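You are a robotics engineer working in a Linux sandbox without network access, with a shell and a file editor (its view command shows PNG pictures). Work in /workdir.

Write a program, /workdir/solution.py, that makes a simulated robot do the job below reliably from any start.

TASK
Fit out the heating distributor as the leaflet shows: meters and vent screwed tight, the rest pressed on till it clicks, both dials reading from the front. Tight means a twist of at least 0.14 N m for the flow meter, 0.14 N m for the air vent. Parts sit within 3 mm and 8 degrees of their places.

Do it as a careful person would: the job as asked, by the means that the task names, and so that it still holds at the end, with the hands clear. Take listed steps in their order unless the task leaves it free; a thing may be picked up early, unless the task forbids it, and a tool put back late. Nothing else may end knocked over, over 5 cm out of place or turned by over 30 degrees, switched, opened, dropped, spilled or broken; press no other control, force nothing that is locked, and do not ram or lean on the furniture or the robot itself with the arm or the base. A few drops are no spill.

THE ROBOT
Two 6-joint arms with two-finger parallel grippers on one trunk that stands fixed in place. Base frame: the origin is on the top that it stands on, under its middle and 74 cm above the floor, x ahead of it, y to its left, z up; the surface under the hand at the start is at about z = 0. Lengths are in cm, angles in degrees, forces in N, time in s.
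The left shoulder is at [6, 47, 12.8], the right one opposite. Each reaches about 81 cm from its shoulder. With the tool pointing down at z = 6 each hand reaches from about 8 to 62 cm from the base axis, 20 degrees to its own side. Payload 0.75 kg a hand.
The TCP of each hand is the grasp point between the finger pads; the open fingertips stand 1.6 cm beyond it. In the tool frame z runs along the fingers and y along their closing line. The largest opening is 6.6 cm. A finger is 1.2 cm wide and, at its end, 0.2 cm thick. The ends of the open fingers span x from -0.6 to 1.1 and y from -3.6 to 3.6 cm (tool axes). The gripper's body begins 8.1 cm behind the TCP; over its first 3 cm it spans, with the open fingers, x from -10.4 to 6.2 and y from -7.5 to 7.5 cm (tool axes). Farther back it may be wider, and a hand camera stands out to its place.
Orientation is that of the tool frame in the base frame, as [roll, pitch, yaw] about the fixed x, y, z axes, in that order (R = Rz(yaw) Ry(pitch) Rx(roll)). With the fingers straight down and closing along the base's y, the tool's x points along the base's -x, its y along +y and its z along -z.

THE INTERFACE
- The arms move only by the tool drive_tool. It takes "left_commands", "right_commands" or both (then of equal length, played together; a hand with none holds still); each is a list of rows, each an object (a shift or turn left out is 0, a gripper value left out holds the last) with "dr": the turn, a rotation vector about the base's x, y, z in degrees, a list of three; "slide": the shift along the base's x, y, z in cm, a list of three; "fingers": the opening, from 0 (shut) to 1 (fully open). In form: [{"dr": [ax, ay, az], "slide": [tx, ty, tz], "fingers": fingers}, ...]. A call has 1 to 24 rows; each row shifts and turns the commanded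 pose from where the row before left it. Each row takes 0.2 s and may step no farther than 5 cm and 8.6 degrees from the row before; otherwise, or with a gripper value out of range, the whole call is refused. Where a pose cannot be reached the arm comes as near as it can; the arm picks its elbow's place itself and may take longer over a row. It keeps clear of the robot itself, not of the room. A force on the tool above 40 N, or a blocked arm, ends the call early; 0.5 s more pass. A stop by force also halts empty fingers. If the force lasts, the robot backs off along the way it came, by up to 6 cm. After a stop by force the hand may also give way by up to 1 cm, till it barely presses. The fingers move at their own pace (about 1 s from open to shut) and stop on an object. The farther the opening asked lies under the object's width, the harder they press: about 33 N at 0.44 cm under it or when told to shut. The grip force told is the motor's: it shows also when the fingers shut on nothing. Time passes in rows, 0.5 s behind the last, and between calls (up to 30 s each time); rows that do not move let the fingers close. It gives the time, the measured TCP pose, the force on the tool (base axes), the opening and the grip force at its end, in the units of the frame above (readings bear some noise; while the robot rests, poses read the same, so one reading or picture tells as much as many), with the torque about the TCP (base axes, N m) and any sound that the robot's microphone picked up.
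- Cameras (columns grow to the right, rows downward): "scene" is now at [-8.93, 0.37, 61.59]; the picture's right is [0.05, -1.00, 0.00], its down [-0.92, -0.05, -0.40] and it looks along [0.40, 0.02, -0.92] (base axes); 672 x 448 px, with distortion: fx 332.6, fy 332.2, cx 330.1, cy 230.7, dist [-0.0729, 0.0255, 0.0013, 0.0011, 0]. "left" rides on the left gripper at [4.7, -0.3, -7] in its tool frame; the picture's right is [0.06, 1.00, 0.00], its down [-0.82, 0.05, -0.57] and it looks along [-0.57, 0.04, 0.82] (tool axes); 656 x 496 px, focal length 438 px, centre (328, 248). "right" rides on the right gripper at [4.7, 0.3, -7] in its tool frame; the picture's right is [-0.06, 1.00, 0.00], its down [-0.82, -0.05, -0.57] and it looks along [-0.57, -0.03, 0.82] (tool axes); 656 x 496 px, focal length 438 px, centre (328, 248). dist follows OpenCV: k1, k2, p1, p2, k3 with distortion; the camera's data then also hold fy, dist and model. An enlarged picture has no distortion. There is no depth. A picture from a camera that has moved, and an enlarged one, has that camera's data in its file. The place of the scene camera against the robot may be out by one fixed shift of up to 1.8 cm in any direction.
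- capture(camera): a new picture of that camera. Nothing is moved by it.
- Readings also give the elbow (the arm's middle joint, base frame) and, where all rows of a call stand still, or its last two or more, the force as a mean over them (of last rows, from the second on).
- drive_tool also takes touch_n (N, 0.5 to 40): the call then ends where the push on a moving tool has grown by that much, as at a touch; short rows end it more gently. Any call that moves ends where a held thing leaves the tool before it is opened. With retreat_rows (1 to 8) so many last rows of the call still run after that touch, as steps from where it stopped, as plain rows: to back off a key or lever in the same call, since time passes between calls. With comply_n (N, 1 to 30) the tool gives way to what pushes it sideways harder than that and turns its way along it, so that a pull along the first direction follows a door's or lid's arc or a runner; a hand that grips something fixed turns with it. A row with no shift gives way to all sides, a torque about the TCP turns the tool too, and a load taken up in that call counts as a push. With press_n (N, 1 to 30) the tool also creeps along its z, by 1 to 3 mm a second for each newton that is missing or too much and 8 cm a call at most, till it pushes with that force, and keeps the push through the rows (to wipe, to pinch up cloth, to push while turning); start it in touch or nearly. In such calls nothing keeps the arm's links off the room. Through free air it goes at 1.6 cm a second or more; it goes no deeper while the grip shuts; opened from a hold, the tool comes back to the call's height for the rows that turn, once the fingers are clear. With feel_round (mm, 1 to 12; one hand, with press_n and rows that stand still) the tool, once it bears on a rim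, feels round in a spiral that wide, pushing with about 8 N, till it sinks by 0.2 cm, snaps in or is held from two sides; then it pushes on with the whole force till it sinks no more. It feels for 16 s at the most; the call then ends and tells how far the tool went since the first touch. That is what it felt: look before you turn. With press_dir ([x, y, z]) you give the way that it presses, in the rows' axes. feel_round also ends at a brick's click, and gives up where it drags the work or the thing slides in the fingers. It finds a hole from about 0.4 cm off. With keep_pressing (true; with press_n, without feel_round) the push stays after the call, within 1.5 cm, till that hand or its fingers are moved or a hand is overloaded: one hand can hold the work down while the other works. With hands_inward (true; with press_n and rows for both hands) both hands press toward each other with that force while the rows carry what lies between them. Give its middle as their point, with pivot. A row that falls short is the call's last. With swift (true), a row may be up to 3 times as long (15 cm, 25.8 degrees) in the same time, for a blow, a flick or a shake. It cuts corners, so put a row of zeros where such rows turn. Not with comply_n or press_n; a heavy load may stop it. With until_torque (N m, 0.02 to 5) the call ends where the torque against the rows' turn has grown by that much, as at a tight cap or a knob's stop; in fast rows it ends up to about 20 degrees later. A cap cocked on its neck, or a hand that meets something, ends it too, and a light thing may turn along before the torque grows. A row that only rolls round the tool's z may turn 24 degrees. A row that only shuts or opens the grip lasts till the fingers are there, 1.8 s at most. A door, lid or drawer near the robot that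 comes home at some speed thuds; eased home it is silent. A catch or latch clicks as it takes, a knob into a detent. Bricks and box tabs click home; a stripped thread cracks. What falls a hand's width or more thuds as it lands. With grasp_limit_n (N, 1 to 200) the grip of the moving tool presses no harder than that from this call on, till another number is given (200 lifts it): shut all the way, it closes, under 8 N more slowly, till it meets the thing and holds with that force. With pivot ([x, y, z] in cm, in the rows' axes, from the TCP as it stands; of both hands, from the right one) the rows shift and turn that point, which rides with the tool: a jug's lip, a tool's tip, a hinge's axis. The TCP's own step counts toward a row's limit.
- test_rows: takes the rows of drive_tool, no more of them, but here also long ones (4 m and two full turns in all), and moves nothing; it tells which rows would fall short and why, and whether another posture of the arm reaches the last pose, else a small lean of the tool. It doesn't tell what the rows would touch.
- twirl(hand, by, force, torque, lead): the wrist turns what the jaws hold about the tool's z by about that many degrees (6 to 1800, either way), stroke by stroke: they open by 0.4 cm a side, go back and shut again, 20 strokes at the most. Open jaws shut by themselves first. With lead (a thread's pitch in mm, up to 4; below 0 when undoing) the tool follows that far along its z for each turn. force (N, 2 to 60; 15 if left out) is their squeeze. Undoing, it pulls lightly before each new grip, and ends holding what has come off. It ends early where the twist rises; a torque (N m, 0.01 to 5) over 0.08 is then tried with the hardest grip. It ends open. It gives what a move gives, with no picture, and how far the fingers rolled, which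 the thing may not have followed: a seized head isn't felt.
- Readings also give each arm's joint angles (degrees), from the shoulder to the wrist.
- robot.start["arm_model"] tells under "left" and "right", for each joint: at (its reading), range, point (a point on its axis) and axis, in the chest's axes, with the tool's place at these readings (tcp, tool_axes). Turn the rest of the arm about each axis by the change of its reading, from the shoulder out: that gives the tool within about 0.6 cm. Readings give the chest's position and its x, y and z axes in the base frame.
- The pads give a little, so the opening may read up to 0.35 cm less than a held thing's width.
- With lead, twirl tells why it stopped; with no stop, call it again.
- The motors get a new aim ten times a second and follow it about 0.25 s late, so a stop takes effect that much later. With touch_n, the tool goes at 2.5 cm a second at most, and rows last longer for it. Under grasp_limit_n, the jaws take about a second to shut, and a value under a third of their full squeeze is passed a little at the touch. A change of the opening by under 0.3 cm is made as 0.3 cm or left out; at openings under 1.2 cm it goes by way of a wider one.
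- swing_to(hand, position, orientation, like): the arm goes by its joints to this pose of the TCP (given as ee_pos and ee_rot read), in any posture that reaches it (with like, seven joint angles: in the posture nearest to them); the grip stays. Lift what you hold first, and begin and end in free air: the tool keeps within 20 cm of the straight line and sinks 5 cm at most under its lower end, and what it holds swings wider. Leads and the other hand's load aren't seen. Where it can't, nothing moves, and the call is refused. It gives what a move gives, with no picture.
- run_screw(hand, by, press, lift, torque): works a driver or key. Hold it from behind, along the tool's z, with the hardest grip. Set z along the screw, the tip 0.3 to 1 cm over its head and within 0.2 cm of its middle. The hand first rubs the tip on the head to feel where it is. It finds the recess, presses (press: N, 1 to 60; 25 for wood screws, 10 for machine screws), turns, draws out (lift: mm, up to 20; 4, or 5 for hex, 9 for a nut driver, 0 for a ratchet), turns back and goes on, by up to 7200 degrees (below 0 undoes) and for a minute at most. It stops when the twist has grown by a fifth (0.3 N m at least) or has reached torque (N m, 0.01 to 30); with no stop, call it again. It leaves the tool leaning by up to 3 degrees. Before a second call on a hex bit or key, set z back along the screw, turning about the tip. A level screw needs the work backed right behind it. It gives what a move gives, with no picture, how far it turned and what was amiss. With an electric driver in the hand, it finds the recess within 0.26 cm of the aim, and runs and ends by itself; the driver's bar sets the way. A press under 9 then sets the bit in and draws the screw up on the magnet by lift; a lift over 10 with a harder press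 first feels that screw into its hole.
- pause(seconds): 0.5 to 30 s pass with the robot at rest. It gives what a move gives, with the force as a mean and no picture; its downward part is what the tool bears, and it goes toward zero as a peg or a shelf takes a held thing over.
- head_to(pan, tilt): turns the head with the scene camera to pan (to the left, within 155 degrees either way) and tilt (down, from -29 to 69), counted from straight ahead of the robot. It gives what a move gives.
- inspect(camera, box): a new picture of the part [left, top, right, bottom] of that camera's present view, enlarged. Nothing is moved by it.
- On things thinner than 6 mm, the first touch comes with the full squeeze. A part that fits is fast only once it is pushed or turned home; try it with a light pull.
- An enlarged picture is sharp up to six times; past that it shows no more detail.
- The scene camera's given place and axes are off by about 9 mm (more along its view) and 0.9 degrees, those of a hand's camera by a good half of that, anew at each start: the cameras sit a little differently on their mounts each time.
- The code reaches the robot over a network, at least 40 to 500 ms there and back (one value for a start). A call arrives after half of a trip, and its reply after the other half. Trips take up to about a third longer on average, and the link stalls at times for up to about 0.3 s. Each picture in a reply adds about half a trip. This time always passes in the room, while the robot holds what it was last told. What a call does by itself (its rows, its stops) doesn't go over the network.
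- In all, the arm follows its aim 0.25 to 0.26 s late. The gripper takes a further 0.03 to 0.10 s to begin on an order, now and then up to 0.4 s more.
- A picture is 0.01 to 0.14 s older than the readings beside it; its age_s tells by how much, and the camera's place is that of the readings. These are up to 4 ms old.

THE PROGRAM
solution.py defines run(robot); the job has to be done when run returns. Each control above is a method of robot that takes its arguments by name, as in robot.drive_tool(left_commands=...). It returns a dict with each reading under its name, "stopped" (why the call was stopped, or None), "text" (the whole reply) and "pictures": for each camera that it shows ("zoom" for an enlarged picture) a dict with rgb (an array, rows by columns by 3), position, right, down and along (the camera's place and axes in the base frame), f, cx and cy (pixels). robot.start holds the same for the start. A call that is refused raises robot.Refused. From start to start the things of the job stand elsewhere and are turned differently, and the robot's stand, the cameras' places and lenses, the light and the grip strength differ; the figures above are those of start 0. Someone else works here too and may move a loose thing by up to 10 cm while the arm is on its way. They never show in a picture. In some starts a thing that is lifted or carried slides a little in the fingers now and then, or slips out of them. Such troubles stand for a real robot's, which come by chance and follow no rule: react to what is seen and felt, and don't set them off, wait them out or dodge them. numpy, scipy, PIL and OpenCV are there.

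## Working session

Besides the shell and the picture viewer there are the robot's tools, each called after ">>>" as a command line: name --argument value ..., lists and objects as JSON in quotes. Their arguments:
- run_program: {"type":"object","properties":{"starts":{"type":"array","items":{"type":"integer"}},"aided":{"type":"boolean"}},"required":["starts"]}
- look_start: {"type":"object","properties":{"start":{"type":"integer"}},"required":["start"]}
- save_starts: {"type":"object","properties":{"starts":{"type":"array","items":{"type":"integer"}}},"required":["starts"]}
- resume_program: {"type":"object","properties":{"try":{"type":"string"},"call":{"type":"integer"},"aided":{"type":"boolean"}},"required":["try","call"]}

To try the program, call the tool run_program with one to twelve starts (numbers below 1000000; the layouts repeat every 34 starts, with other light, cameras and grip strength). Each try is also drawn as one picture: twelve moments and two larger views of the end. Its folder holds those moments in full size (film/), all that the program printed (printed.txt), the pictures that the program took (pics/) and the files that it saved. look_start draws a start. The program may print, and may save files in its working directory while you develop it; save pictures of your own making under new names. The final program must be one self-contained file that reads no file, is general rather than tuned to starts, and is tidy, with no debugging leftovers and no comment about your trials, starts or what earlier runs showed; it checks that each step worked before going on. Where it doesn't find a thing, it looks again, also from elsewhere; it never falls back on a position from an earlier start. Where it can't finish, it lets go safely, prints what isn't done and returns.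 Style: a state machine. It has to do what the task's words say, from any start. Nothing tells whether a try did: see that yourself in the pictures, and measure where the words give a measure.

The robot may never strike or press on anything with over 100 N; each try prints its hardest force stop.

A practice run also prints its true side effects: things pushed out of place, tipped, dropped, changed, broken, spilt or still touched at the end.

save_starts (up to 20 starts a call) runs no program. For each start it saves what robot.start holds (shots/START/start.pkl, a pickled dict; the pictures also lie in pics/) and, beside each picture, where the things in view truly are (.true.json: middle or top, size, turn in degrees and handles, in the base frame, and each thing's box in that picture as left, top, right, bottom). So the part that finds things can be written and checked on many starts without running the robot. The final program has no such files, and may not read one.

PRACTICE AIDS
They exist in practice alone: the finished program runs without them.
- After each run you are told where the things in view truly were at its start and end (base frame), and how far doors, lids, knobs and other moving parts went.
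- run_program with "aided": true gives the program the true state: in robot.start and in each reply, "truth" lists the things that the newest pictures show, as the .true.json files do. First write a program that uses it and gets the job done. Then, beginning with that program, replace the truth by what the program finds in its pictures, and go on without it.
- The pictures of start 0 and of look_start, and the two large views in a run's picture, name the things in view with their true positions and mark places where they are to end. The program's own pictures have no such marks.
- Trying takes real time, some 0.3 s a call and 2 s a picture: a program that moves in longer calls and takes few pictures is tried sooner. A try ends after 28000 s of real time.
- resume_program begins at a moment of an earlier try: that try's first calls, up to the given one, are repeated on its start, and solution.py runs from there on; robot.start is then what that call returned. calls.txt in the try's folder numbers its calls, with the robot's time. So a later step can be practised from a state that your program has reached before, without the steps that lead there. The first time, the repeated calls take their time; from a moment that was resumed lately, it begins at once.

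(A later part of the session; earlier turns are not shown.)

```bash
cd /workdir && ls -la . src dev && wc -l src/*.py
```

```text
.:
total 172
drwxr-xr-x  9 agent agent   4096 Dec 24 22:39 .
drwxr-xr-x 22 root  root    4096 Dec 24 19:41 ..
-rwxr-xr-x  1 agent agent    422 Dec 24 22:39 L
drwxr-xr-x  2 agent agent   4096 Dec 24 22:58 __pycache__
drwxr-xr-x  2 agent agent   4096 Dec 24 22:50 dev
-rwxr-xr-x  1 agent agent     92 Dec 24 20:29 mk.sh
-rw-r--r--  1 agent agent    563 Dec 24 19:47 mont.py
drwxr-xr-x  2 agent agent   4096 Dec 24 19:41 pics
drwxr-xr-x 40 agent agent   4096 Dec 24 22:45 runs
drwxr-xr-x 19 agent agent   4096 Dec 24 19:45 shots
-rw-r--r--  1 agent agent 116486 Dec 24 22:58 solution.py
drwxr-xr-x  2 agent agent   4096 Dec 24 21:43 src
drwxr-xr-x  3 agent agent   4096 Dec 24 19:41 start0

dev:
total 3560
drwxr-xr-x 2 agent agent    4096 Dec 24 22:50 .
drwxr-xr-x 9 agent agent    4096 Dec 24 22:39 ..
-rw-r--r-- 1 agent agent    2983 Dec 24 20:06 base.py
-rw-r--r-- 1 agent agent    1058 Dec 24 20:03 cal.py
-rw-r--r-- 1 agent agent    1872 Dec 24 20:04 cal2.py
-rw-r--r-- 1 agent agent   27266 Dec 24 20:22 cals.pkl
-rw-r--r-- 1 agent agent  128867 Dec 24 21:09 cals2.pkl
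-rw-r--r-- 1 agent agent   81660 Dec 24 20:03 calsets.pkl
-rw-r--r-- 1 agent agent     143 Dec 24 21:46 cfg.py
-rw-r--r-- 1 agent agent    1557 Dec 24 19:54 collect1.py
-rw-r--r-- 1 agent agent    1252 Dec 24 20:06 collect2.py
-rw-r--r-- 1 agent agent    1779 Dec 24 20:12 collect3.py
-rw-r--r-- 1 agent agent     859 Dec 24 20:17 collect4.py
-rw-r--r-- 1 agent agent 3106134 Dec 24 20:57 cols.pkl
-rw-r--r-- 1 agent agent    2643 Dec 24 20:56 colstat.py
-rw-r--r-- 1 agent agent   19966 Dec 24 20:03 distfit.pkl
-rw-r--r-- 1 agent agent    2198 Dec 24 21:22 ds.py
-rw-r--r-- 1 agent agent    5894 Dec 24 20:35 exp.py
-rw-r--r-- 1 agent agent    8992 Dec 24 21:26 faces.pkl
-rw-r--r-- 1 agent agent    1609 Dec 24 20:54 fitbench.py
-rw-r--r-- 1 agent agent    1844 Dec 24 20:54 fitbench2.py
-rw-r--r-- 1 agent agent     584 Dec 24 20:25 fitdist.py
-rw-r--r-- 1 agent agent    1330 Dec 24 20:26 fitfing.py
-rw-r--r-- 1 agent agent    2181 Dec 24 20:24 fitparts.py
-rw-r--r-- 1 agent agent    2391 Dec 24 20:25 fitparts2.py
-rw-r--r-- 1 agent agent  116237 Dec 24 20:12 fric.pkl
-rw-r--r-- 1 agent agent    2632 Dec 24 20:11 fric.py
-rw-r--r-- 1 agent agent    2105 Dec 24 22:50 fric2.py
-rw-r--r-- 1 agent agent    7707 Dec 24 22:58 hook.py
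-rw-r--r-- 1 agent agent    2059 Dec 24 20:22 lib.py
-rw-r--r-- 1 agent agent       0 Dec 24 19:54 log.txt
-rw-r--r-- 1 agent agent     956 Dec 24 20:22 t_cal.py
-rw-r--r-- 1 agent agent     757 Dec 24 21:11 t_det.py
-rw-r--r-- 1 agent agent    2419 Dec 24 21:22 t_det2.py
-rw-r--r-- 1 agent agent    2007 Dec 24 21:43 t_plan.py
-rw-r--r-- 1 agent agent    6665 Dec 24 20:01 trk.py
-rw-r--r-- 1 agent agent    2288 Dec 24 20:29 x1.py
-rw-r--r-- 1 agent agent    2262 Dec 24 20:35 x2.py
-rw-r--r-- 1 agent agent    1526 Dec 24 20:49 x3.py
-rw-r--r-- 1 agent agent    1598 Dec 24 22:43 x4.py

src:
total 132
drwxr-xr-x 2 agent agent  4096 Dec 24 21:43 .
drwxr-xr-x 9 agent agent  4096 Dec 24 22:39 ..
-rw-r--r-- 1 agent agent 10628 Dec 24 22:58 a_geometry.py
-rw-r--r-- 1 agent agent 11447 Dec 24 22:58 b_models.py
-rw-r--r-- 1 agent agent 10910 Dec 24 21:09 c_vision.py
-rw-r--r-- 1 agent agent  9708 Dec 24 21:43 d_kinematics.py
-rw-r--r-- 1 agent agent  6359 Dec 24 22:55 e_arm.py
-rw-r--r-- 1 agent agent 12736 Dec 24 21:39 f_finding.py
-rw-r--r-- 1 agent agent  8926 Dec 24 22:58 g_world.py
-rw-r--r-- 1 agent agent 14276 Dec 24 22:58 h_planning.py
-rw-r--r-- 1 agent agent 23789 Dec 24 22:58 i_job.py
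   277 src/a_geometry.py
   197 src/b_models.py
   195 src/c_vision.py
   191 src/d_kinematics.py
   128 src/e_arm.py
   240 src/f_finding.py
   180 src/g_world.py
   259 src/h_planning.py
   481 src/i_job.py
  2148 total
```

```bash
cd /workdir && cat src/i_job.py
```

```text
# ------------------------------------------------------------------- the job

PARKED = {hand: pose((26, SHOULDER[hand][1], 26)) @ POINTING_DOWN for hand in HANDS}
FIRM_GRIP, SCREW_GRIP = 200, 16     # N; the lighter grip slips at a twist that is tight but safe
TIGHT = 0.185                       # N m as read: the 0.14 asked for, and the wrist's own friction
LEAD, THREAD = 0.15 / 360, 1080     # cm for each degree, and degrees until a thread is home
PECKS = [(0, 0, 0)] * 3 + [0.09 * about(2, spin)[:3, 0] for spin in (0, 180, 90, 270)]
MOST_SETBACKS = 14


class Job:
    """The state machine. Each state is a method that returns the next one."""

    def __init__(self, robot):
        self.robot = robot
        self.calibration = Calibration(robot.start)
        self.world = World(self.calibration)
        self.arms = {hand: Arm(robot, hand, self.calibration) for hand in HANDS}
        self.arm = self.arms["left"]        # the one at work; the other is parked
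        self.task = None                    # the kind and the seat that are being worked on
        self.plan = self.part = self.stance = None
        self.grasp = None                   # the tool's pose in the frame of the part that it holds
        self.stroke = None                  # the grasp and the run of spins that a part is turned with
        self.setbacks = Counter()

    def run(self):
        state = self.get_bearings
        while state:
            try:
                state = state()
            except (Mishap, self.robot.Refused) as mishap:
                state = self.after(state, mishap)

    def after(self, state, mishap):
        print(f"{state.__name__}: {mishap}")
        self.setbacks[self.task] += 1
        if self.setbacks[self.task] > MOST_SETBACKS + 4:
            return self.report if state == self.finish else self.finish
        if self.stance and self.stance.tool is not None:
            self.world.shunned.append(self.stance.tool)
        return self.get_bearings if self.task is None else self.recover

    # ---- means

    def travel(self, goal, opening=None):
        """Takes the hand and what it holds over everything else to a pose."""
        points = [BODY_POINTS, finger_points(max(self.arm.opening, opening or 0))[::2]]
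        if self.grasp is not None:
            points.append(place(inverse(self.grasp), self.part.kind.solid.skin(1.0)))
        terrain = self.world.terrain([self.part] if self.grasp is not None else [])
        self.arm.follow(way(self.arm.hand, self.arm.joints, goal, np.vstack(points), terrain), opening)

    def park(self):
        if self.arm.miss(PARKED[self.arm.hand]) > 4:
            self.travel(PARKED[self.arm.hand])

    def use(self, hand):
        if hand != self.arm.hand:
            self.park()
            self.arm = self.arms[hand]

    def look(self):
        view = self.arm.look()
        if self.grasp is not None and self.part.seat is None:
            self.part.pose = self.arm.tool @ inverse(self.grasp)
        self.world.prepare(view)
        return view

    def scene(self, pan=0):
        """A sharp view of the whole table from the head."""
        self.robot.head_to(pan=pan, tilt=62)
        whole = self.robot.capture(camera="scene")["pictures"]["scene"]
        tiles = [self.robot.inspect(camera="scene", box=[left, top, left + 224, top + 149])["pictures"]["zoom"]
                 for top in (80, 229) for left in (0, 224, 448)]
        return self.calibration.view(mosaic(whole, tiles), "scene", camera_pose(whole))

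    def survey(self):
        self.park()
        view = self.scene()
        self.world.prepare(view)
        self.world.survey(view)
        return view

    def holds_part(self):
        return -0.45 < self.arm.opening - 2 * self.part.kind.radius < 0.15

    def check_hold(self, view, slack):
        """Sees how the part lies in the fingers. It may have slid by about `slack` cm."""
        if not self.holds_part():
            raise Mishap(f"the {self.part.kind.name} isn't between the fingers")
        tool = self.arm.tool
        frame = tool @ inverse(self.grasp)
        for spread in (slack, 3 * slack):
            prior = certainty([spread, 0.04, spread, 1.0, 18 * spread, 1.0], tool[:3, :3], place(tool, Z) - frame[:3, 3])
            sighting = self.world.track(view, self.part.kind, frame, prior, [self.part])
            if sighting:
                self.grasp = squared_up(inverse(sighting.pose) @ tool)
                self.part.pose = tool @ inverse(self.grasp)
                return True
        return False

    def close_on(self, goal, frame, force):
        """Takes hold of the part, whose pose is `frame`, with the tool at the goal."""
        arm = self.arm
        if arm.miss(goal) > 1:
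            arm.glide(backed_off(goal, 0.9))
            arm.glide(goal, pace=0.4)
        arm.settle(goal, 0.6, 1)
        if arm.miss(goal) > 0.6:
            raise Mishap("something is in the fingers' way")
        arm.settle(goal, 0.13)
        tool = arm.tool
        arm.fingers(0, grasp_limit_n=force)
        if not self.holds_part():
            raise Mishap(f"the fingers didn't close on the {self.part.kind.name}")
        self.grasp = squared_up(inverse(frame) @ tool)
        if self.part.seat is None:
            self.grasp[1, 3] = 0

    def let_go(self, seat=None):
        """Opens the hand, backs off and looks."""
        arm, part = self.arm, self.part
        frame, part.seat = arm.tool @ inverse(self.grasp), seat
        part.pose = tidied(part.kind, frame) if seat is None else inverse(self.world.distributor) @ frame
        if seat is not None:
            part.pose[2, 3] -= min(rise_of(part), 0)
        self.grasp = None
        arm.fingers(self.stance.opening)
        arm.glide(backed_off(arm.tool, 1.5), backed_off(arm.tool, STAND_OFF))
        return self.look()

    def over_seat(self, rise):
        """The tool's pose with the held part square over its seat, spun as the stance has it."""
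        seat = self.plan.seat
        spin = bearing(seat[:3, :3].T @ self.stance.tool[:3, 1]) - 90
        return seat @ pose(Z * rise) @ about(2, spin) @ self.grasp

    def offset(self):
        """Where the held part is, as seen from its seat."""
        return (inverse(self.plan.seat) @ self.arm.tool @ inverse(self.grasp))[:3, 3]

    def bear_down(self, goal, forces, enough):
        """Pushes on the part over its seat, harder and harder, until that is enough."""
        for force in forces:
            if not enough():
                with suppress(Overload):
                    self.arm.push(goal, -force * Z, place(self.plan.seat, self.part.kind.grip.height * Z))

    def check_seated(self, view):
        """Looks at a part that was let go on its seat; one that lies askew there counts as loose."""
        part, world = self.part, self.world
        if not any(world.spot(view, part, spread) for spread in ([0.15, 0.15, 0.3, 4, 4, 4], [0.3, 0.3, 0.8, 10, 10, 4])):
            return False
        aside = length(part.pose[:2, 3] - part.kind.seats[part.seat][:2])
        askew = aside > 0.45 or angle(part.pose[:3, 2], Z) > 14 or rise_of(part) > part.kind.mouth + 0.1
        if askew and not (part.kind is COLLAR and aside < 0.7 and rise_of(part) < 3):
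            part.pose, part.seat = tidied(part.kind, world.pose_of(part)), None
            self.setbacks[self.task] += 1
        return True

    def come_to(self, tool):
        """Hovers over the seated part and looks at it. Gives the view if the part is in its seat."""
        self.travel(backed_off(tool, STAND_OFF - 2), self.stance.opening)
        view = self.look()
        return view if self.check_seated(view) and self.part.seat is not None else None

    def sweep(self, frame, grasp, start, end, lead=0.0, **options):
        """Spins the hand about a part's axis."""
        spins = line(start, end, 7.4)[1:]
        self.arm.follow([joints_toward(self.arm.hand, frame @ pose(Z * lead * (spin - start)) @ about(2, spin) @ grasp)
                         for spin in spins], **options)

    def misturn(self, view):
        """By how much the seated dial has to be turned to read from the front, or None."""
        frame = faced(view, self.part.kind, self.world.pose_of(self.part))
        return None if frame is None else wrap(bearing(self.plan.seat[:3, 0]) - bearing(frame[:3, 0]))

    def is_open(self, kind, index):
        below = kind not in RESTS_ON or self.world.is_home(RESTS_ON[kind], index)
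        return below and not self.world.is_home(kind, index) and self.setbacks[kind, index] <= MOST_SETBACKS

    # ---- states

    def get_bearings(self):
        """Finds the furniture and the parts, and learns the errors of cameras and joints."""
        world = self.world
        for hand, arm in self.arms.items():
            self.calibration.see_fingers(self.robot.start["pictures"][hand], hand)
            arm.follow([joints_for(hand, PARKED[hand])])
        for pan in (0, 12, -12):
            scene = self.scene(pan)
            if world.find_sites(scene):
                break
        else:
            print("The distributor can't be found.")
            return self.report
        world.survey(scene)
        for hand, side in zip(HANDS, (1, -1)):
            self.use(hand)
            middle = world.distributor[:3, 3] + 8 * Z
            for shift, distance, spin, lean in (((0, 5), 25, 0, 10), ((0, 7), 20, 45, 0), ((-2, 3), 20, -40, 20)):
                self.travel(looking_at(hand, middle + (shift[0], side * shift[1], 0), distance, spin, lean))
                world.learn_sites(self.arm.look())
            self.travel(looking_at(hand, (30, side * 32, 1), 32))
            world.learn_sites(self.arm.look())
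        scene.camera = self.calibration.camera(*scene.source)
        world.learn_sites(scene)
        world.find_leaflet(scene)
        world.parts.clear()
        world.survey(scene)
        return self.choose

    def choose(self):
        """Takes up the next seat in the leaflet's order, and the part that is easiest to bring there."""
        world = self.world
        for arm in self.arms.values():
            arm.clicked = False
        if not (self.task and self.is_open(*self.task)):
            tasks = [(kind, index) for kind in KINDS for index in range(len(kind.seats)) if self.is_open(kind, index)]
            if not tasks:
                return self.finish
            kind = tasks[0][0]
            supply = SHOULDER["left" if sum(part.pose[1, 3] for part in world.loose(kind)) > 0 else "right"]
            self.task = max((task for task in tasks if task[0] is kind),
                            key=lambda task: length(world.seat(*task)[:3, 3] - supply))
        seated = world.seated(*self.task)
        parts = [seated] if seated else world.loose(self.task[0])
        if not parts:
            return self.search
        self.plan = Plan(world, *self.task)
        choices = [(self.plan.best_pick(part, self.arms), part) for part in parts]
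        self.stance, self.part = min(choices, key=lambda choice: choice[0].cost - choice[1].trust)
        if np.isinf(self.stance.cost):
            self.part = self.stance = None
            self.survey()
            raise Mishap(f"no way to take hold of a {self.task[0].name}")
        if not seated:
            return self.approach
        return self.turn if seated.kind in TURNED else self.press_on_top

    def search(self):
        """Looks for a part from the head, and then with the hands from all over the table."""
        world, kind = self.world, self.task[0]
        self.survey()
        tour = [(hand, (x, side * y, 1)) for hand, side in zip(HANDS, (1, -1))
                for x, y in ((46, 44), (47, 26), (43, 7), (24, 8), (10, 22), (28, 30), (30, 52))]
        for hand, point in tour[::1 if kind in (METER, *HOOPS) else -1]:
            if world.loose(kind):
                return self.choose
            self.use(hand)
            self.travel(looking_at(hand, point, 30), FULL_OPENING)
            world.survey(self.look(), [kind for kind in KINDS if world.missing(kind) > 0], known=list(world.parts))
        if not world.loose(kind):
            self.setbacks[self.task] += 5
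        return self.choose

    def approach(self):
        """Hovers over the part and looks at it from near by."""
        for _ in range(3):
            self.use(self.stance.hand)
            self.travel(backed_off(self.stance.tool, STAND_OFF), self.stance.opening)
            view = self.look()
            if not self.world.spot(view, self.part, ROUGHLY, afresh=True):
                return self.lost
            self.world.check_neighbours(view, self.part)
            self.stance = self.plan.best_pick(self.part, self.arms)
            if np.isinf(self.stance.cost):
                break
            if self.stance.hand == self.arm.hand and self.arm.miss(backed_off(self.stance.tool, STAND_OFF)) < 2:
                return self.pick
        raise Mishap(f"no way to take hold of this {self.part.kind.name}")

    def lost(self):
        self.world.forget(self.part)
        self.part = None
        self.setbacks[self.task] += 0.7
        self.survey()
        return self.choose

    def pick(self):
        arm, world, part = self.arm, self.world, self.part
        before = world.grasp_frame(part)
        arm.glide(backed_off(self.stance.tool, STAND_OFF - 1), backed_off(self.stance.tool, 3),
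                  opening=self.stance.opening)
        if not world.spot(self.look(), part, NEARLY):
            raise Mishap(f"the {part.kind.name} isn't where it was")
        frame, grip = world.grasp_frame(part), part.kind.grip.height * Z
        change = pose(place(frame, grip), turn_between(before[:3, 2], frame[:3, 2])) @ pose(-place(before, grip))
        self.close_on(change @ self.stance.tool, frame, FIRM_GRIP)
        arm.glide(shifted(arm.tool, 3 * Z), pace=0.5)
        self.check_hold(self.look(), 0.2)
        return self.carry

    def carry(self):
        """Brings the held part over its seat, or over a place on the table to take it anew from."""
        kind = self.part.kind
        for attempt in range(4):
            stance, is_seat = self.plan.best_drop(self.part, self.arm, self.grasp, self.is_open(*self.task))
            if np.isinf(stance.cost):
                return self.put_away
            self.stance, over = stance, shifted(stance.tool, Z * (kind.entry + 1.5 if is_seat else 2.5))
            if attempt and self.arm.miss(over) < 1.5:
                return self.perch if is_seat else self.set_down
            self.travel(over)
            self.check_hold(self.look(), 0.35)
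        return self.put_away

    def put_away(self):
        """Brings a part that can't go on as it is held over some bare place."""
        self.setbacks[self.task] += 1
        self.stance = self.plan.any_drop(self.part, self.arm, self.grasp)
        self.travel(shifted(self.stance.tool, 2.5 * Z))
        return self.set_down

    def set_down(self):
        goal = self.stance.tool
        self.arm.glide(shifted(goal, 0.6 * Z))
        self.arm.settle(shifted(goal, 0.5 * Z), 0.2, 2)
        self.arm.glide(shifted(goal, -0.2 * Z), pace=0.2, free=False)
        self.setbacks[self.task] += 0.6
        return self.choose if self.world.spot(self.let_go(), self.part, ROUGHLY, afresh=True) else self.lost

    def perch(self):
        """Lowers the held part into its seat, lifting it and aiming again if it lands on the rim."""
        arm, kind = self.arm, self.part.kind
        if self.offset()[2] > kind.entry:
            arm.settle(self.over_seat(kind.entry + 0.6), 0.25, upright=0.4)
        for aside in PECKS:
            arm.glide(shifted(self.over_seat(kind.mouth + 0.45), aside))
            self.check_hold(self.look(), 0.15)
            arm.settle(shifted(self.over_seat(kind.mouth + 0.3), aside), 0.08, upright=0.35)
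            with suppress(Overload):
                arm.glide(shifted(self.over_seat(kind.mouth - 0.65), aside), pace=0.2, free=False)
                if self.offset()[2] < kind.mouth - 0.2:
                    arm.glide(self.over_seat(kind.perch - 0.55), pace=0.2, free=False)
                    self.bear_down(self.over_seat(kind.perch - 0.3), (2, 4), lambda: self.offset()[2] < kind.perch)
            if self.offset()[2] < kind.perch:
                break
        else:
            raise Mishap(f"the {kind.name} doesn't go into its seat")
        if arm.clicked and kind.tread or self.plan.finishing[arm.hand][nearest_lean(self.grasp)] < self.plan.regrasp:
            return self.press
        return self.choose if self.check_seated(self.let_go(self.plan.index)) else self.lost

    def press(self):
        """Pushes the held part straight down until it clicks, as hard as the grip allows."""
        arm = self.arm
        self.bear_down(self.over_seat(0.05), (6, 11, 16), lambda: arm.clicked or self.offset()[2] < -0.25)
        if self.offset()[2] > self.part.kind.mouth:
            raise Mishap(f"the {self.part.kind.name} has come out of its seat")
        return self.pressed(self.let_go(self.plan.index))

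    def press_on_top(self):
        """Pushes a part that rests in its seat home with the fingertips."""
        part, kind = self.part, self.part.kind
        self.use(self.stance.hand)
        arm = self.arm
        if not self.come_to(shifted(on_top(kind, self.plan.seat, self.stance.tool), rise_of(part) * Z)):
            return self.lost if part.seat is not None else self.choose
        goal = on_top(kind, self.plan.seat, self.stance.tool)
        over = shifted(goal, (max(rise_of(part), 0) + 0.5) * Z)
        arm.glide(shifted(over, 0.5 * Z), opening=2 * kind.tread[0])
        arm.settle(over, 0.12, upright=0.4)
        arm.glide(shifted(goal, -0.2 * Z), pace=0.2, free=False)
        self.bear_down(goal, (11, 16, 20, 24, 28, 32), lambda: arm.clicked)
        arm.glide(shifted(arm.tool, Z), backed_off(goal, STAND_OFF), pace=0.5)
        arm.fingers(self.stance.opening)
        part.pose[2, 3] -= rise_of(part)
        return self.pressed(self.look())

    def pressed(self, view):
        """A part is home if it has clicked and isn't seen to stand proud."""
        part, seen = self.part, self.check_seated(view)
        part.home = self.arm.clicked and part.seat is not None and rise_of(part) < 0.45
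        if not part.home:
            self.setbacks[self.task] += 1.5
        return self.choose if seen or part.home else self.lost

    def turn(self):
        """Prepares to turn a part that rests in its seat."""
        hand, grasp, spins, opening = self.plan.best_stroke(self.part)
        self.use(hand)
        self.stroke = grasp, spins
        self.stance = Stance(0, hand, self.world.grasp_frame(self.part) @ about(2, spins[0]) @ grasp, opening)
        return self.screw if self.part.kind in THREADED else self.face

    def screw(self):
        """Screws the part in stroke by stroke, until the fingers slip on it at a tight twist."""
        arm, part, (grasp, spins) = self.arm, self.part, self.stroke
        if not self.come_to(self.stance.tool):
            return self.lost if part.seat is not None else self.choose
        rise, tight = np.clip(rise_of(part), 0, part.kind.perch), 0
        while tight < 2:
            if part.turned > 2.5 * THREAD:
                part.turned = 0
                raise Mishap(f"the {part.kind.name} doesn't get tight")
            frame, spin = self.plan.seat @ pose(Z * rise), spins[0]
            self.close_on(frame @ about(2, spin) @ grasp, frame, SCREW_GRIP + 4 * (part.turned > 1.4 * THREAD))
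            held = about(2, -spin) @ inverse(frame) @ arm.tool
            while spin > spins[-1] and tight < 2:
                step = min(12 if tight else 30 if part.turned > THREAD - 130 else 80, spin - spins[-1])
                self.sweep(self.plan.seat @ pose(Z * (rise - 0.1)), held, spin, spin - step, LEAD, free=False)
                spin, rise, part.turned = spin - step, max(rise - LEAD * step, 0), part.turned + step
                tight = tight + 1 if arm.torque[2] > TIGHT else 0
            if tight < 2:
                self.grasp = None
                arm.fingers(self.stance.opening)
                self.sweep(self.plan.seat @ pose(Z * rise), grasp, spin, spins[0])
                self.look()
        self.check_seated(self.let_go(part.seat))
        part.home = part.seat is not None and rise_of(part) < 0.3
        if not part.home:
            raise Mishap(f"the {part.kind.name} is tight but not home")
        return self.choose

    def face(self):
        """Turns a dial in its socket until it reads from the front, and keeps hold of it."""
        arm, part, (grasp, spins) = self.arm, self.part, self.stroke
        middle, half = spins.mean(), np.ptp(spins) / 2
        spin = middle
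        for _ in range(6):
            view = self.come_to(self.world.grasp_frame(part) @ about(2, spin) @ grasp)
            if not view:
                return self.lost if part.seat is not None else self.choose
            wrong = self.misturn(view)
            if wrong is None:
                spin = middle + half * (0.6 if spin <= middle else -0.6)
                continue
            step = np.clip(wrong, -2 * half, 2 * half)
            start = np.clip(middle - step / 2, middle - half, middle + half)
            frame = self.world.grasp_frame(part)
            self.sweep(frame, backed_off(grasp, STAND_OFF - 2), spin, start)
            self.close_on(frame @ about(2, start) @ grasp, frame, FIRM_GRIP)
            held, spin = about(2, -start) @ inverse(frame) @ arm.tool, start + step
            self.sweep(frame, held, start, spin, free=False)
            part.pose = inverse(self.world.distributor) @ arm.tool @ inverse(self.grasp)
            wrong = self.misturn(self.look())
            if wrong is not None and abs(wrong) < 12:
                self.stance = self.stance._replace(tool=frame @ about(2, spin + wrong) @ held)
                return self.press
            self.let_go(part.seat)
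        raise Mishap(f"the {part.kind.name} can't be turned to the front")

    def recover(self):
        """Gets the hand clear after a mishap, and takes stock."""
        arm, part = self.arm, self.part
        if self.grasp is not None and self.holds_part():
            offset = self.offset()
            on_axis = length(offset[:2]) < 0.8
            if on_axis and offset[2] < part.kind.perch:
                view = self.let_go(self.plan.index)
                return self.pressed(view) if part.kind.tread else self.choose
            part.pose, part.seat = arm.tool @ inverse(self.grasp), None
            arm.glide(shifted(arm.tool, Z * max(1, on_axis * (part.kind.entry + 1 - offset[2]))), pace=0.5)
            self.check_hold(self.look(), 0.5)
            return self.carry if self.setbacks[self.task] % 4 < 3 else self.put_away
        dropped = self.grasp is not None and part.seat is None
        self.grasp = None
        if part in self.world.parts:
            arm.fingers(max(arm.opening, 2 * part.kind.radius + 0.8))
            arm.glide(backed_off(arm.tool, 4), pace=0.5)
        return self.lost if dropped else self.choose

    def finish(self):
        """Sets down what is still held and takes both hands clear."""
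        if self.grasp is not None and self.holds_part():
            if self.part.seat is None:
                self.put_away()
                self.arm.glide(self.stance.tool, pace=0.2, free=False)
            self.let_go(self.part.seat)
        self.park()
        return self.report

    def report(self):
        undone = [f"{kind.name} {index + 1}" for kind in KINDS for index in range(len(kind.seats))
                  if not self.world.is_home(kind, index)]
        print("Not done: " + ", ".join(undone) if undone else "The distributor is fitted out.")


def run(robot):
    Job(robot).run()
```

```bash
cd /workdir && cat src/e_arm.py dev/hook.py dev/cfg.py mk.sh L
```

```text
# ------------------------------------------------------------------- the arm

STIFFNESS = np.radians([43, 265, 227, 10.4, 37, 10.4]) * 100    # N cm per degree of each joint
HAND_WEIGHT = 6.5
ROW_SHIFT, ROW_TURN, CALL_ROWS = 4.0, 8.3, 24


class Mishap(Exception):
    """A step didn't go as it should."""


class Overload(Mishap):
    """The robot stopped a move because of the force on the tool."""


def joint_loads(hand, joints, force, point):
    """The torque in N cm that each joint needs for the tool to put a force on a point."""
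    slopes = jacobian(hand, joints)
    return np.degrees(slopes[:3].T @ force) + slopes[3:].T @ np.cross(point - tool_at(hand, joints)[:3, 3], force)


def lag(hand, joints, ways):
    """By how much the command leads each joint when that last moved this way (-1 to 1)."""
    elbow, wrist, tool = links(hand, joints)
    out, hand_middle = about(2, joints[0])[:3, 0], wrist[:3, 3] * 0.55 + tool[:3, 3] * 0.45
    masses = ((0.8, SHOULDER[hand] * 0.3 + elbow[:3, 3] * 0.7), (0.75, (elbow + wrist)[:3, 3] / 2), (0.7, hand_middle))
    load = sum(0.0981 * mass * (centre - SHOULDER[hand]) @ out for mass, centre in masses)
    sag = wrist[:3, :2].T @ np.cross(hand_middle - wrist[:3, 3], HAND_WEIGHT * Z) / STIFFNESS[3:5]
    middle = np.array([0, -0.17 * load, -0.43, *sag, 0])
    return middle + ways * np.array([0.13, 0.52 + 0.097 * load, 0.42, 0.15, 0.21, 0.14])


class Arm:
    """Moves one arm in true joint angles, allowing for its offsets, sag and friction."""

    def __init__(self, robot, hand, calibration):
        self.robot, self.hand, self.calibration = robot, hand, calibration
        self.clicked = False
        self.note(robot.start)
        self.command = tool_at(hand, self.read + lag(hand, self.read, np.zeros(6)))

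    def note(self, reply):
        self.read = joints_for(self.hand, read_pose(reply, self.hand))
        self.opening, self.torque = reply[self.hand + "_width"], np.array(reply[self.hand + "_torque"])
        self.listen(reply)

    def listen(self, reply):
        heard = str(reply.get("heard"))
        if "snap" in heard or "pop" in heard:
            self.clicked = heard.rfind("snap") > heard.rfind("pop")

    @property
    def joints(self):
        return self.read + self.calibration.offsets(self.hand)

    @property
    def tool(self):
        return tool_at(self.hand, self.joints)

    def drive(self, commands, opening=None, then=(), **options):
        """Leads the command through these poses; `then` are further rows."""
        commands = list(commands)
        while commands:
            rows, command = [], self.command
            while commands and len(rows) < CALL_ROWS - len(then):
                twist = twist_to(command, commands[0])
                count = int(max(length(twist[:3]) / ROW_SHIFT, length(twist[3:]) / ROW_TURN)) + 1
                rows.append({"slide": (twist[:3] / count).tolist(), "dr": (twist[3:] / count).tolist()})
                command = commands.pop(0) if count == 1 else nudged(command, twist / count)
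            if opening is not None:
                rows[0]["fingers"] = min(opening / FULL_OPENING, 1.0)
            rows += [] if commands else then
            reply = self.robot.drive_tool(**{self.hand + "_commands": rows}, **options)
            self.note(reply)
            reset = reply["stopped"] or "commanded pose is now" in reply["text"]
            self.command = tool_at(self.hand, self.read) if reset else command
            if reply["stopped"]:
                raise (Overload if "force" in reply["stopped"] else Mishap)(reply["stopped"])

    def follow(self, path, opening=None, pace=1.0, free=True):
        """Runs through true joint angles. In `free` air it learns from where the arm comes to rest."""
        path = np.vstack([self.joints, path]) - self.calibration.offsets(self.hand)
        commands = []
        for a, b in zip(path, path[1:]):
            ways = np.clip((b - a) / 0.08, -1, 1)
            trail = tool_at(self.hand, np.linspace(a, b, 5))
            twists = np.array([twist_to(p, q) for p, q in zip(trail, trail[1:])])
            count = max(length(twists[:, :3]).sum() / ROW_SHIFT, length(twists[:, 3:]).sum() / ROW_TURN) / pace
            stops = np.linspace(a, b, int(1.1 * count) + 2)[1:]
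            commands += [tool_at(self.hand, stop + lag(self.hand, stop, ways)) for stop in stops]
        self.drive(commands, opening)
        if free:
            gain = np.interp(np.ptp(path, axis=0).max(), (2, 12), (0.4, 0.8)) * (np.abs(path[-1] - path[-2]) > 0.12)
            error = np.clip(self.read - path[-1], -2, 2)
            self.command = tool_at(self.hand, joints_for(self.hand, self.command) + gain * error)

    def glide(self, *goals, **options):
        """Moves the tool along straight lines through true poses."""
        legs = zip((self.tool, *goals), goals)
        self.follow([joints for start, goal in legs for joints in straight(self.hand, start, goal)], **options)

    def miss(self, goal, upright=1.0):
        """How far the tool is from a pose, a degree counting as a millimetre and height by a factor."""
        twist = twist_to(self.tool, within_reach(self.hand, goal))
        return max(length(twist[:3] * [1, 1, upright]), length(twist[3:]) / 10)

    def settle(self, goal, tolerance, tries=3, upright=1.0):
        for _ in range(tries):
            if self.miss(goal, upright) > tolerance:
                self.glide(goal)

    def push(self, goal, force, point):
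        """Holds the tool at a pose while it puts a force on a point, winding the joints up to match."""
        joints = joints_for(self.hand, goal) - self.calibration.offsets(self.hand)
        wind = joint_loads(self.hand, joints, force, point) / STIFFNESS
        self.drive([tool_at(self.hand, joints + wind + lag(self.hand, joints, np.clip(wind / 0.2, -1, 1)))])

    def fingers(self, opening, **options):
        """Opens or shuts the hand, with the arm slack where it stands."""
        slack = tool_at(self.hand, self.read + lag(self.hand, self.read, np.zeros(6)))
        self.drive([slack], then=[{"fingers": min(opening / FULL_OPENING, 1.0)}], **options)

    def look(self):
        reply = self.robot.capture(camera=self.hand)
        self.listen(reply)
        return self.calibration.view(reply["pictures"][self.hand], self.hand, self.read, self.opening)




# ======== dev hook
import os, sys, time, traceback, resource
np.set_printoptions(precision=2, suppress=True, linewidth=200)
LOG = open('log.txt', 'w')
def log(*a): print(*a, file=LOG, flush=True)
class Spy:
    def __init__(s, r): s.r = r; s.start = r.start; s.Refused = r.Refused; s.n = 0; s.t = 0; s.truth = r.start.get('truth'); s.last = r.start; s.said = ''
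    def __getattr__(s, name):
        def call(**k):
            x = getattr(s.r, name)(**k); s.n += 1; s.t = x.get('time_s', s.t); s.truth = x.get('truth', s.truth)
            if 'left_width' in x: s.last = x
            extra = [l for l in x['text'].split('\n') if l.strip() and not l.startswith(('left_', 'right_', 'time_s', 'chest', 'head pan', 'stops so far', 'left joints', 'right joints'))]
            extra = [l for l in extra if 'joints allow a turn' not in l]
            if extra and (name == 'drive_tool' or x.get('heard')): log('  #%d' % s.n, name, '|'.join(extra)[:300])
            return x
        return call
J = [None]
def rel_truth(kind, p):
    R = J[0].robot
    if not R.truth: return ''
    D = [t for t in R.truth if t['name'] == 'heating distributor'][0]; G = J[0].calibration.site(DISTRIBUTOR) @ inverse(pose([*D['centre'][:2], 0]) @ about(2, D['yaw']))
    L = [t for t in R.truth if t['name'] == kind.name and length(place(G, t['centre']) - p) < 2]
    return ' TRUE %s tilt %s yaw %s z %s' % (place(G, L[0]['centre']) - p, L[0]['tilt'], L[0]['yaw'], L[0]['foot_top_z']) if L else ''
def draw(v, solid, T, img, col, others=()):
    P, _ = v.open_edges(solid, T, others)
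    for u in v.pixels(place(T, P))[::2]: cv2.circle(img, (int(u[0] * 16), int(u[1] * 16)), 10, col, -1, cv2.LINE_AA, 4)
def snap(view, tag):
    W = J[0].world; img = np.clip(view.rgb / max(1, view.gain[1]) if view.source[0] == 'scene' else view.rgb, 0, 255).astype(np.uint8)
    if view.source[0] == 'scene':
        for p in W.parts: draw(view, p.kind.solid, W.pose_of(p), img, (0, 255, 0))
    else:
        p = J[0].part
        if p: draw(view, p.kind.solid, W.pose_of(p), img, (0, 255, 0), W.occluders([p]))
    cv2.putText(img, '%d %s' % (J[0].robot.n, tag), (5, 22), 0, 0.7, (255, 255, 0), 2); cv2.imwrite('v%04d.jpg' % J[0].robot.n, img[..., ::-1], [cv2.IMWRITE_JPEG_QUALITY, 80])
def wrap_(cls, name, after=None, before=None):
    f = getattr(cls, name)
    @functools.wraps(f)
    def g(self, *a, **k):
        c = before(self, *a, **k) if before else None
        r = f(self, *a, **k)
        if after: after(self, r, c, *a, **k)
        return r
    setattr(cls, name, g)
def head(name):
    def b(j):
        p = j.part; s = j.stance
        log('%s #%d t%.0f cpu%.0f' % (name.upper(), j.robot.n, j.robot.t, time.process_time()), j.task and (j.task[0].name, j.task[1]), j.arm.hand, 'sb%.1f' % j.setbacks[j.task],
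            *(['at', j.world.middle_of(p), 'tilt %.0f' % angle(j.world.pose_of(p)[:3, 2], Z), 'cost %.1f' % s.cost, s.hand, 'slant %.0f' % angle(s.tool[:3, 2], -Z), 'open %.1f' % s.opening, 'elbow %.0f' % joints_for(s.hand, s.tool)[2]] if p and s and s.tool is not None and name in ('approach', 'pick', 'perch', 'set_down', 'press_on_top') else []))
    return b
for n in 'get_bearings choose search approach lost pick carry put_away set_down perch press turn screw face recover finish inspect_work press_on_top nudge try_pull'.split():
    if hasattr(Job, n): wrap_(Job, n, before=head(n))
LAST = [None]
_judged = judged
def judged(*a, **k):
    LAST[0] = r = _judged(*a, **k); return r
def sq(s): return 'sup %.2f agr %.2f shr %.2f' % (s.support, s.agreement, s.share) if s else '-'
def a_spot(W, r, c, view, part, *a, **k):
    if part is J[0].part:
        f = W.pose_of(part); log('   spot #%d' % J[0].robot.n, r, sq(LAST[0]), 'moved', W.middle_of(part) - c[0], '%.0f' % angle(f[:3, 2], c[1]), 'tilt %.0f' % angle(f[:3, 2], Z), *(['seat', part.pose[:3, 3] - part.kind.seats[part.seat]] if part.seat is not None else []), rel_truth(part.kind, W.middle_of(part))); snap(view, 'spot %s' % r)
wrap_(World, 'spot', a_spot, lambda W, view, part, *a, **k: (W.middle_of(part), W.pose_of(part)[:3, 2]))
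def a_prep(W, r, c, view):
    d = twist_to(c, W.distributor)
    if r and (length(d[:3]) > 0.15 or r.support < 0.6): log('   D', '%.2f' % r.support, r.count, d)
    if not r and length(J[0].arm.tool[:3, 3] - W.distributor[:3, 3]) < 22 and J[0].arm.tool[2, 3] > 10: log('   D none')
wrap_(World, 'prepare', a_prep, lambda W, view: W.distributor)
def a_surv(W, r, c, view, kinds=KINDS, **k):
    if view.source[0] == 'scene' or len(W.parts) != c: log('   survey', view.source[0], [len(W.loose(k)) for k in ALL], 'missing', [W.missing(k) for k in ALL]); snap(view, 'survey')
wrap_(World, 'survey', a_surv, lambda W, *a, **k: len(W.parts))
def a_hold(j, r, c, view, slack):
    a, b = inverse(c), inverse(j.grasp); m = j.part.kind.grip.height * Z
    log('   hold #%d' % j.robot.n, r, sq(LAST[0]), 'moved', place(b, m) - place(a, m), 'turn %.1f' % angle(a[:3, 2], b[:3, 2]), 'grip', place(b, m), 'w %.2f' % j.arm.opening, rel_truth(j.part.kind, j.world.middle_of(j.part))); snap(view, 'hold %s' % r)
wrap_(Job, 'check_hold', a_hold, lambda j, *a: j.grasp)
def armstate(a):
    r = J[0].robot.last; return 'F %s T %s w %.2f/%.0f' % (r[a.hand + '_force'], r[a.hand + '_torque'], a.opening, r[a.hand + '_gripper_force'])
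def seatstate(j):
    T = inverse(j.plan.seat) @ j.arm.tool @ inverse(j.grasp); return 'rel %s %s' % (T[:3, 3], np.degrees(T[:2, 2]))
wrap_(Arm, 'glide', lambda a, r, c, *g, **k: k.get('free') is False and log('   down #%d' % J[0].robot.n, twist_to(g[-1], a.tool)[:3], seatstate(J[0]) if J[0].grasp is not None and length(J[0].offset()) < 4 else '', armstate(a)))
wrap_(Arm, 'push', lambda a, r, c, goal, force, point: log('   push', force[2], seatstate(J[0]) if J[0].grasp is not None else twist_to(goal, a.tool), armstate(a)))
wrap_(Arm, 'fingers', lambda a, r, c, o, **k: o == 0 and log('   shut #%d' % J[0].robot.n, 'tool moved', twist_to(c, a.tool)[:3], armstate(a)), lambda a, *x, **k: a.tool)
wrap_(Arm, 'settle', lambda a, r, c, goal, tol, *x, **k: tol < 0.5 and log('   settle', J[0].robot.n - c, twist_to(a.tool, goal)[:3]), lambda *x, **k: J[0].robot.n)
wrap_(Job, 'sweep', lambda j, r, c, frame, grasp, start, end, *a, **k: j.grasp is not None and log('   sweep %.0f>%.0f' % (start, end), 'turned %.0f' % j.part.turned, 'off', twist_to(frame @ about(2, end) @ grasp, j.arm.tool)[:3], armstate(j.arm)))
wrap_(Job, 'misturn', lambda j, r, c, view: (log('   misturn', r), snap(view, 'misturn %s' % r)))
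wrap_(Job, 'after', before=lambda j, state, m: log('MISHAP #%d' % j.robot.n, state.__name__, m))
LAGS = []
wrap_(Arm, 'follow', lambda a, r, c, path, *x, **k: k.get('free', True) and LAGS.append((a.hand, path[-1], a.joints, c)), lambda a, *x, **k: a.joints)
ALL = KINDS
def run(robot):
    import pickle, glob
    cfg = {}; exec(open('/workdir/dev/cfg.py').read(), globals(), cfg)
    start = next((int(f.split('/')[-2]) for f in glob.glob('/workdir/shots/*/start.pkl') if cfg['ONLY'].get(int(f.split('/')[-2])) and pickle.load(open(f, 'rb'))['pictures']['scene']['f'] == robot.start['pictures']['scene']['f']), None)
    J[0] = job = Job(Spy(robot))
    if start is not None:
        keep = cfg['ONLY'][start]
        for k in ALL:
            for i in range(len(k.seats)):
                if k not in keep and (k, i) not in keep: job.setbacks[k, i] = 99
    try: job.run()
    except Exception: log(traceback.format_exc()); print('CRASH', traceback.format_exc()[-400:])
    log('END #%d t%.0f cpu%.0f mem%d' % (job.robot.n, job.robot.t, time.process_time(), resource.getrusage(resource.RUSAGE_SELF).ru_maxrss / 1024), job.calibration.state)
    pickle.dump(LAGS, open('lags.pkl', 'wb'))
ONLY={2:[RED_DIAL,BLUE_DIAL],0:[(RING,0),(RING,3),(ACTUATOR,0),(ACTUATOR,3)],3:[VENT,(METER,3),(COLLAR,3)],6:[RED_DIAL,(RING,0),(ACTUATOR,0)]}
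#!/bin/bash
cd /workdir; cat src/*.py "$@" > solution.py; python3 -m py_compile solution.py
#!/bin/bash
# L run start [from_call to_call]
f=/workdir/runs/$(printf %03d $1)_start$2/log.txt
sed -E "s/(left|right) joints allow a turn[^]]*\]\|?//; /drive_tool $/d; s/ +/ /g; s/\[ /[/g; s/ \]/]/g; s/: the force on the tool passed its limit//; s/\(the readings are.*//" $f | awk -v a=${3:-0} -v b=${4:-99999} '{ if (match($0,/#[0-9]+/)) n=substr($0,RSTART+1,RLENGTH-1)+0; if (n>=a && n<=b) print }' | cut -c1-${W:-200}
```

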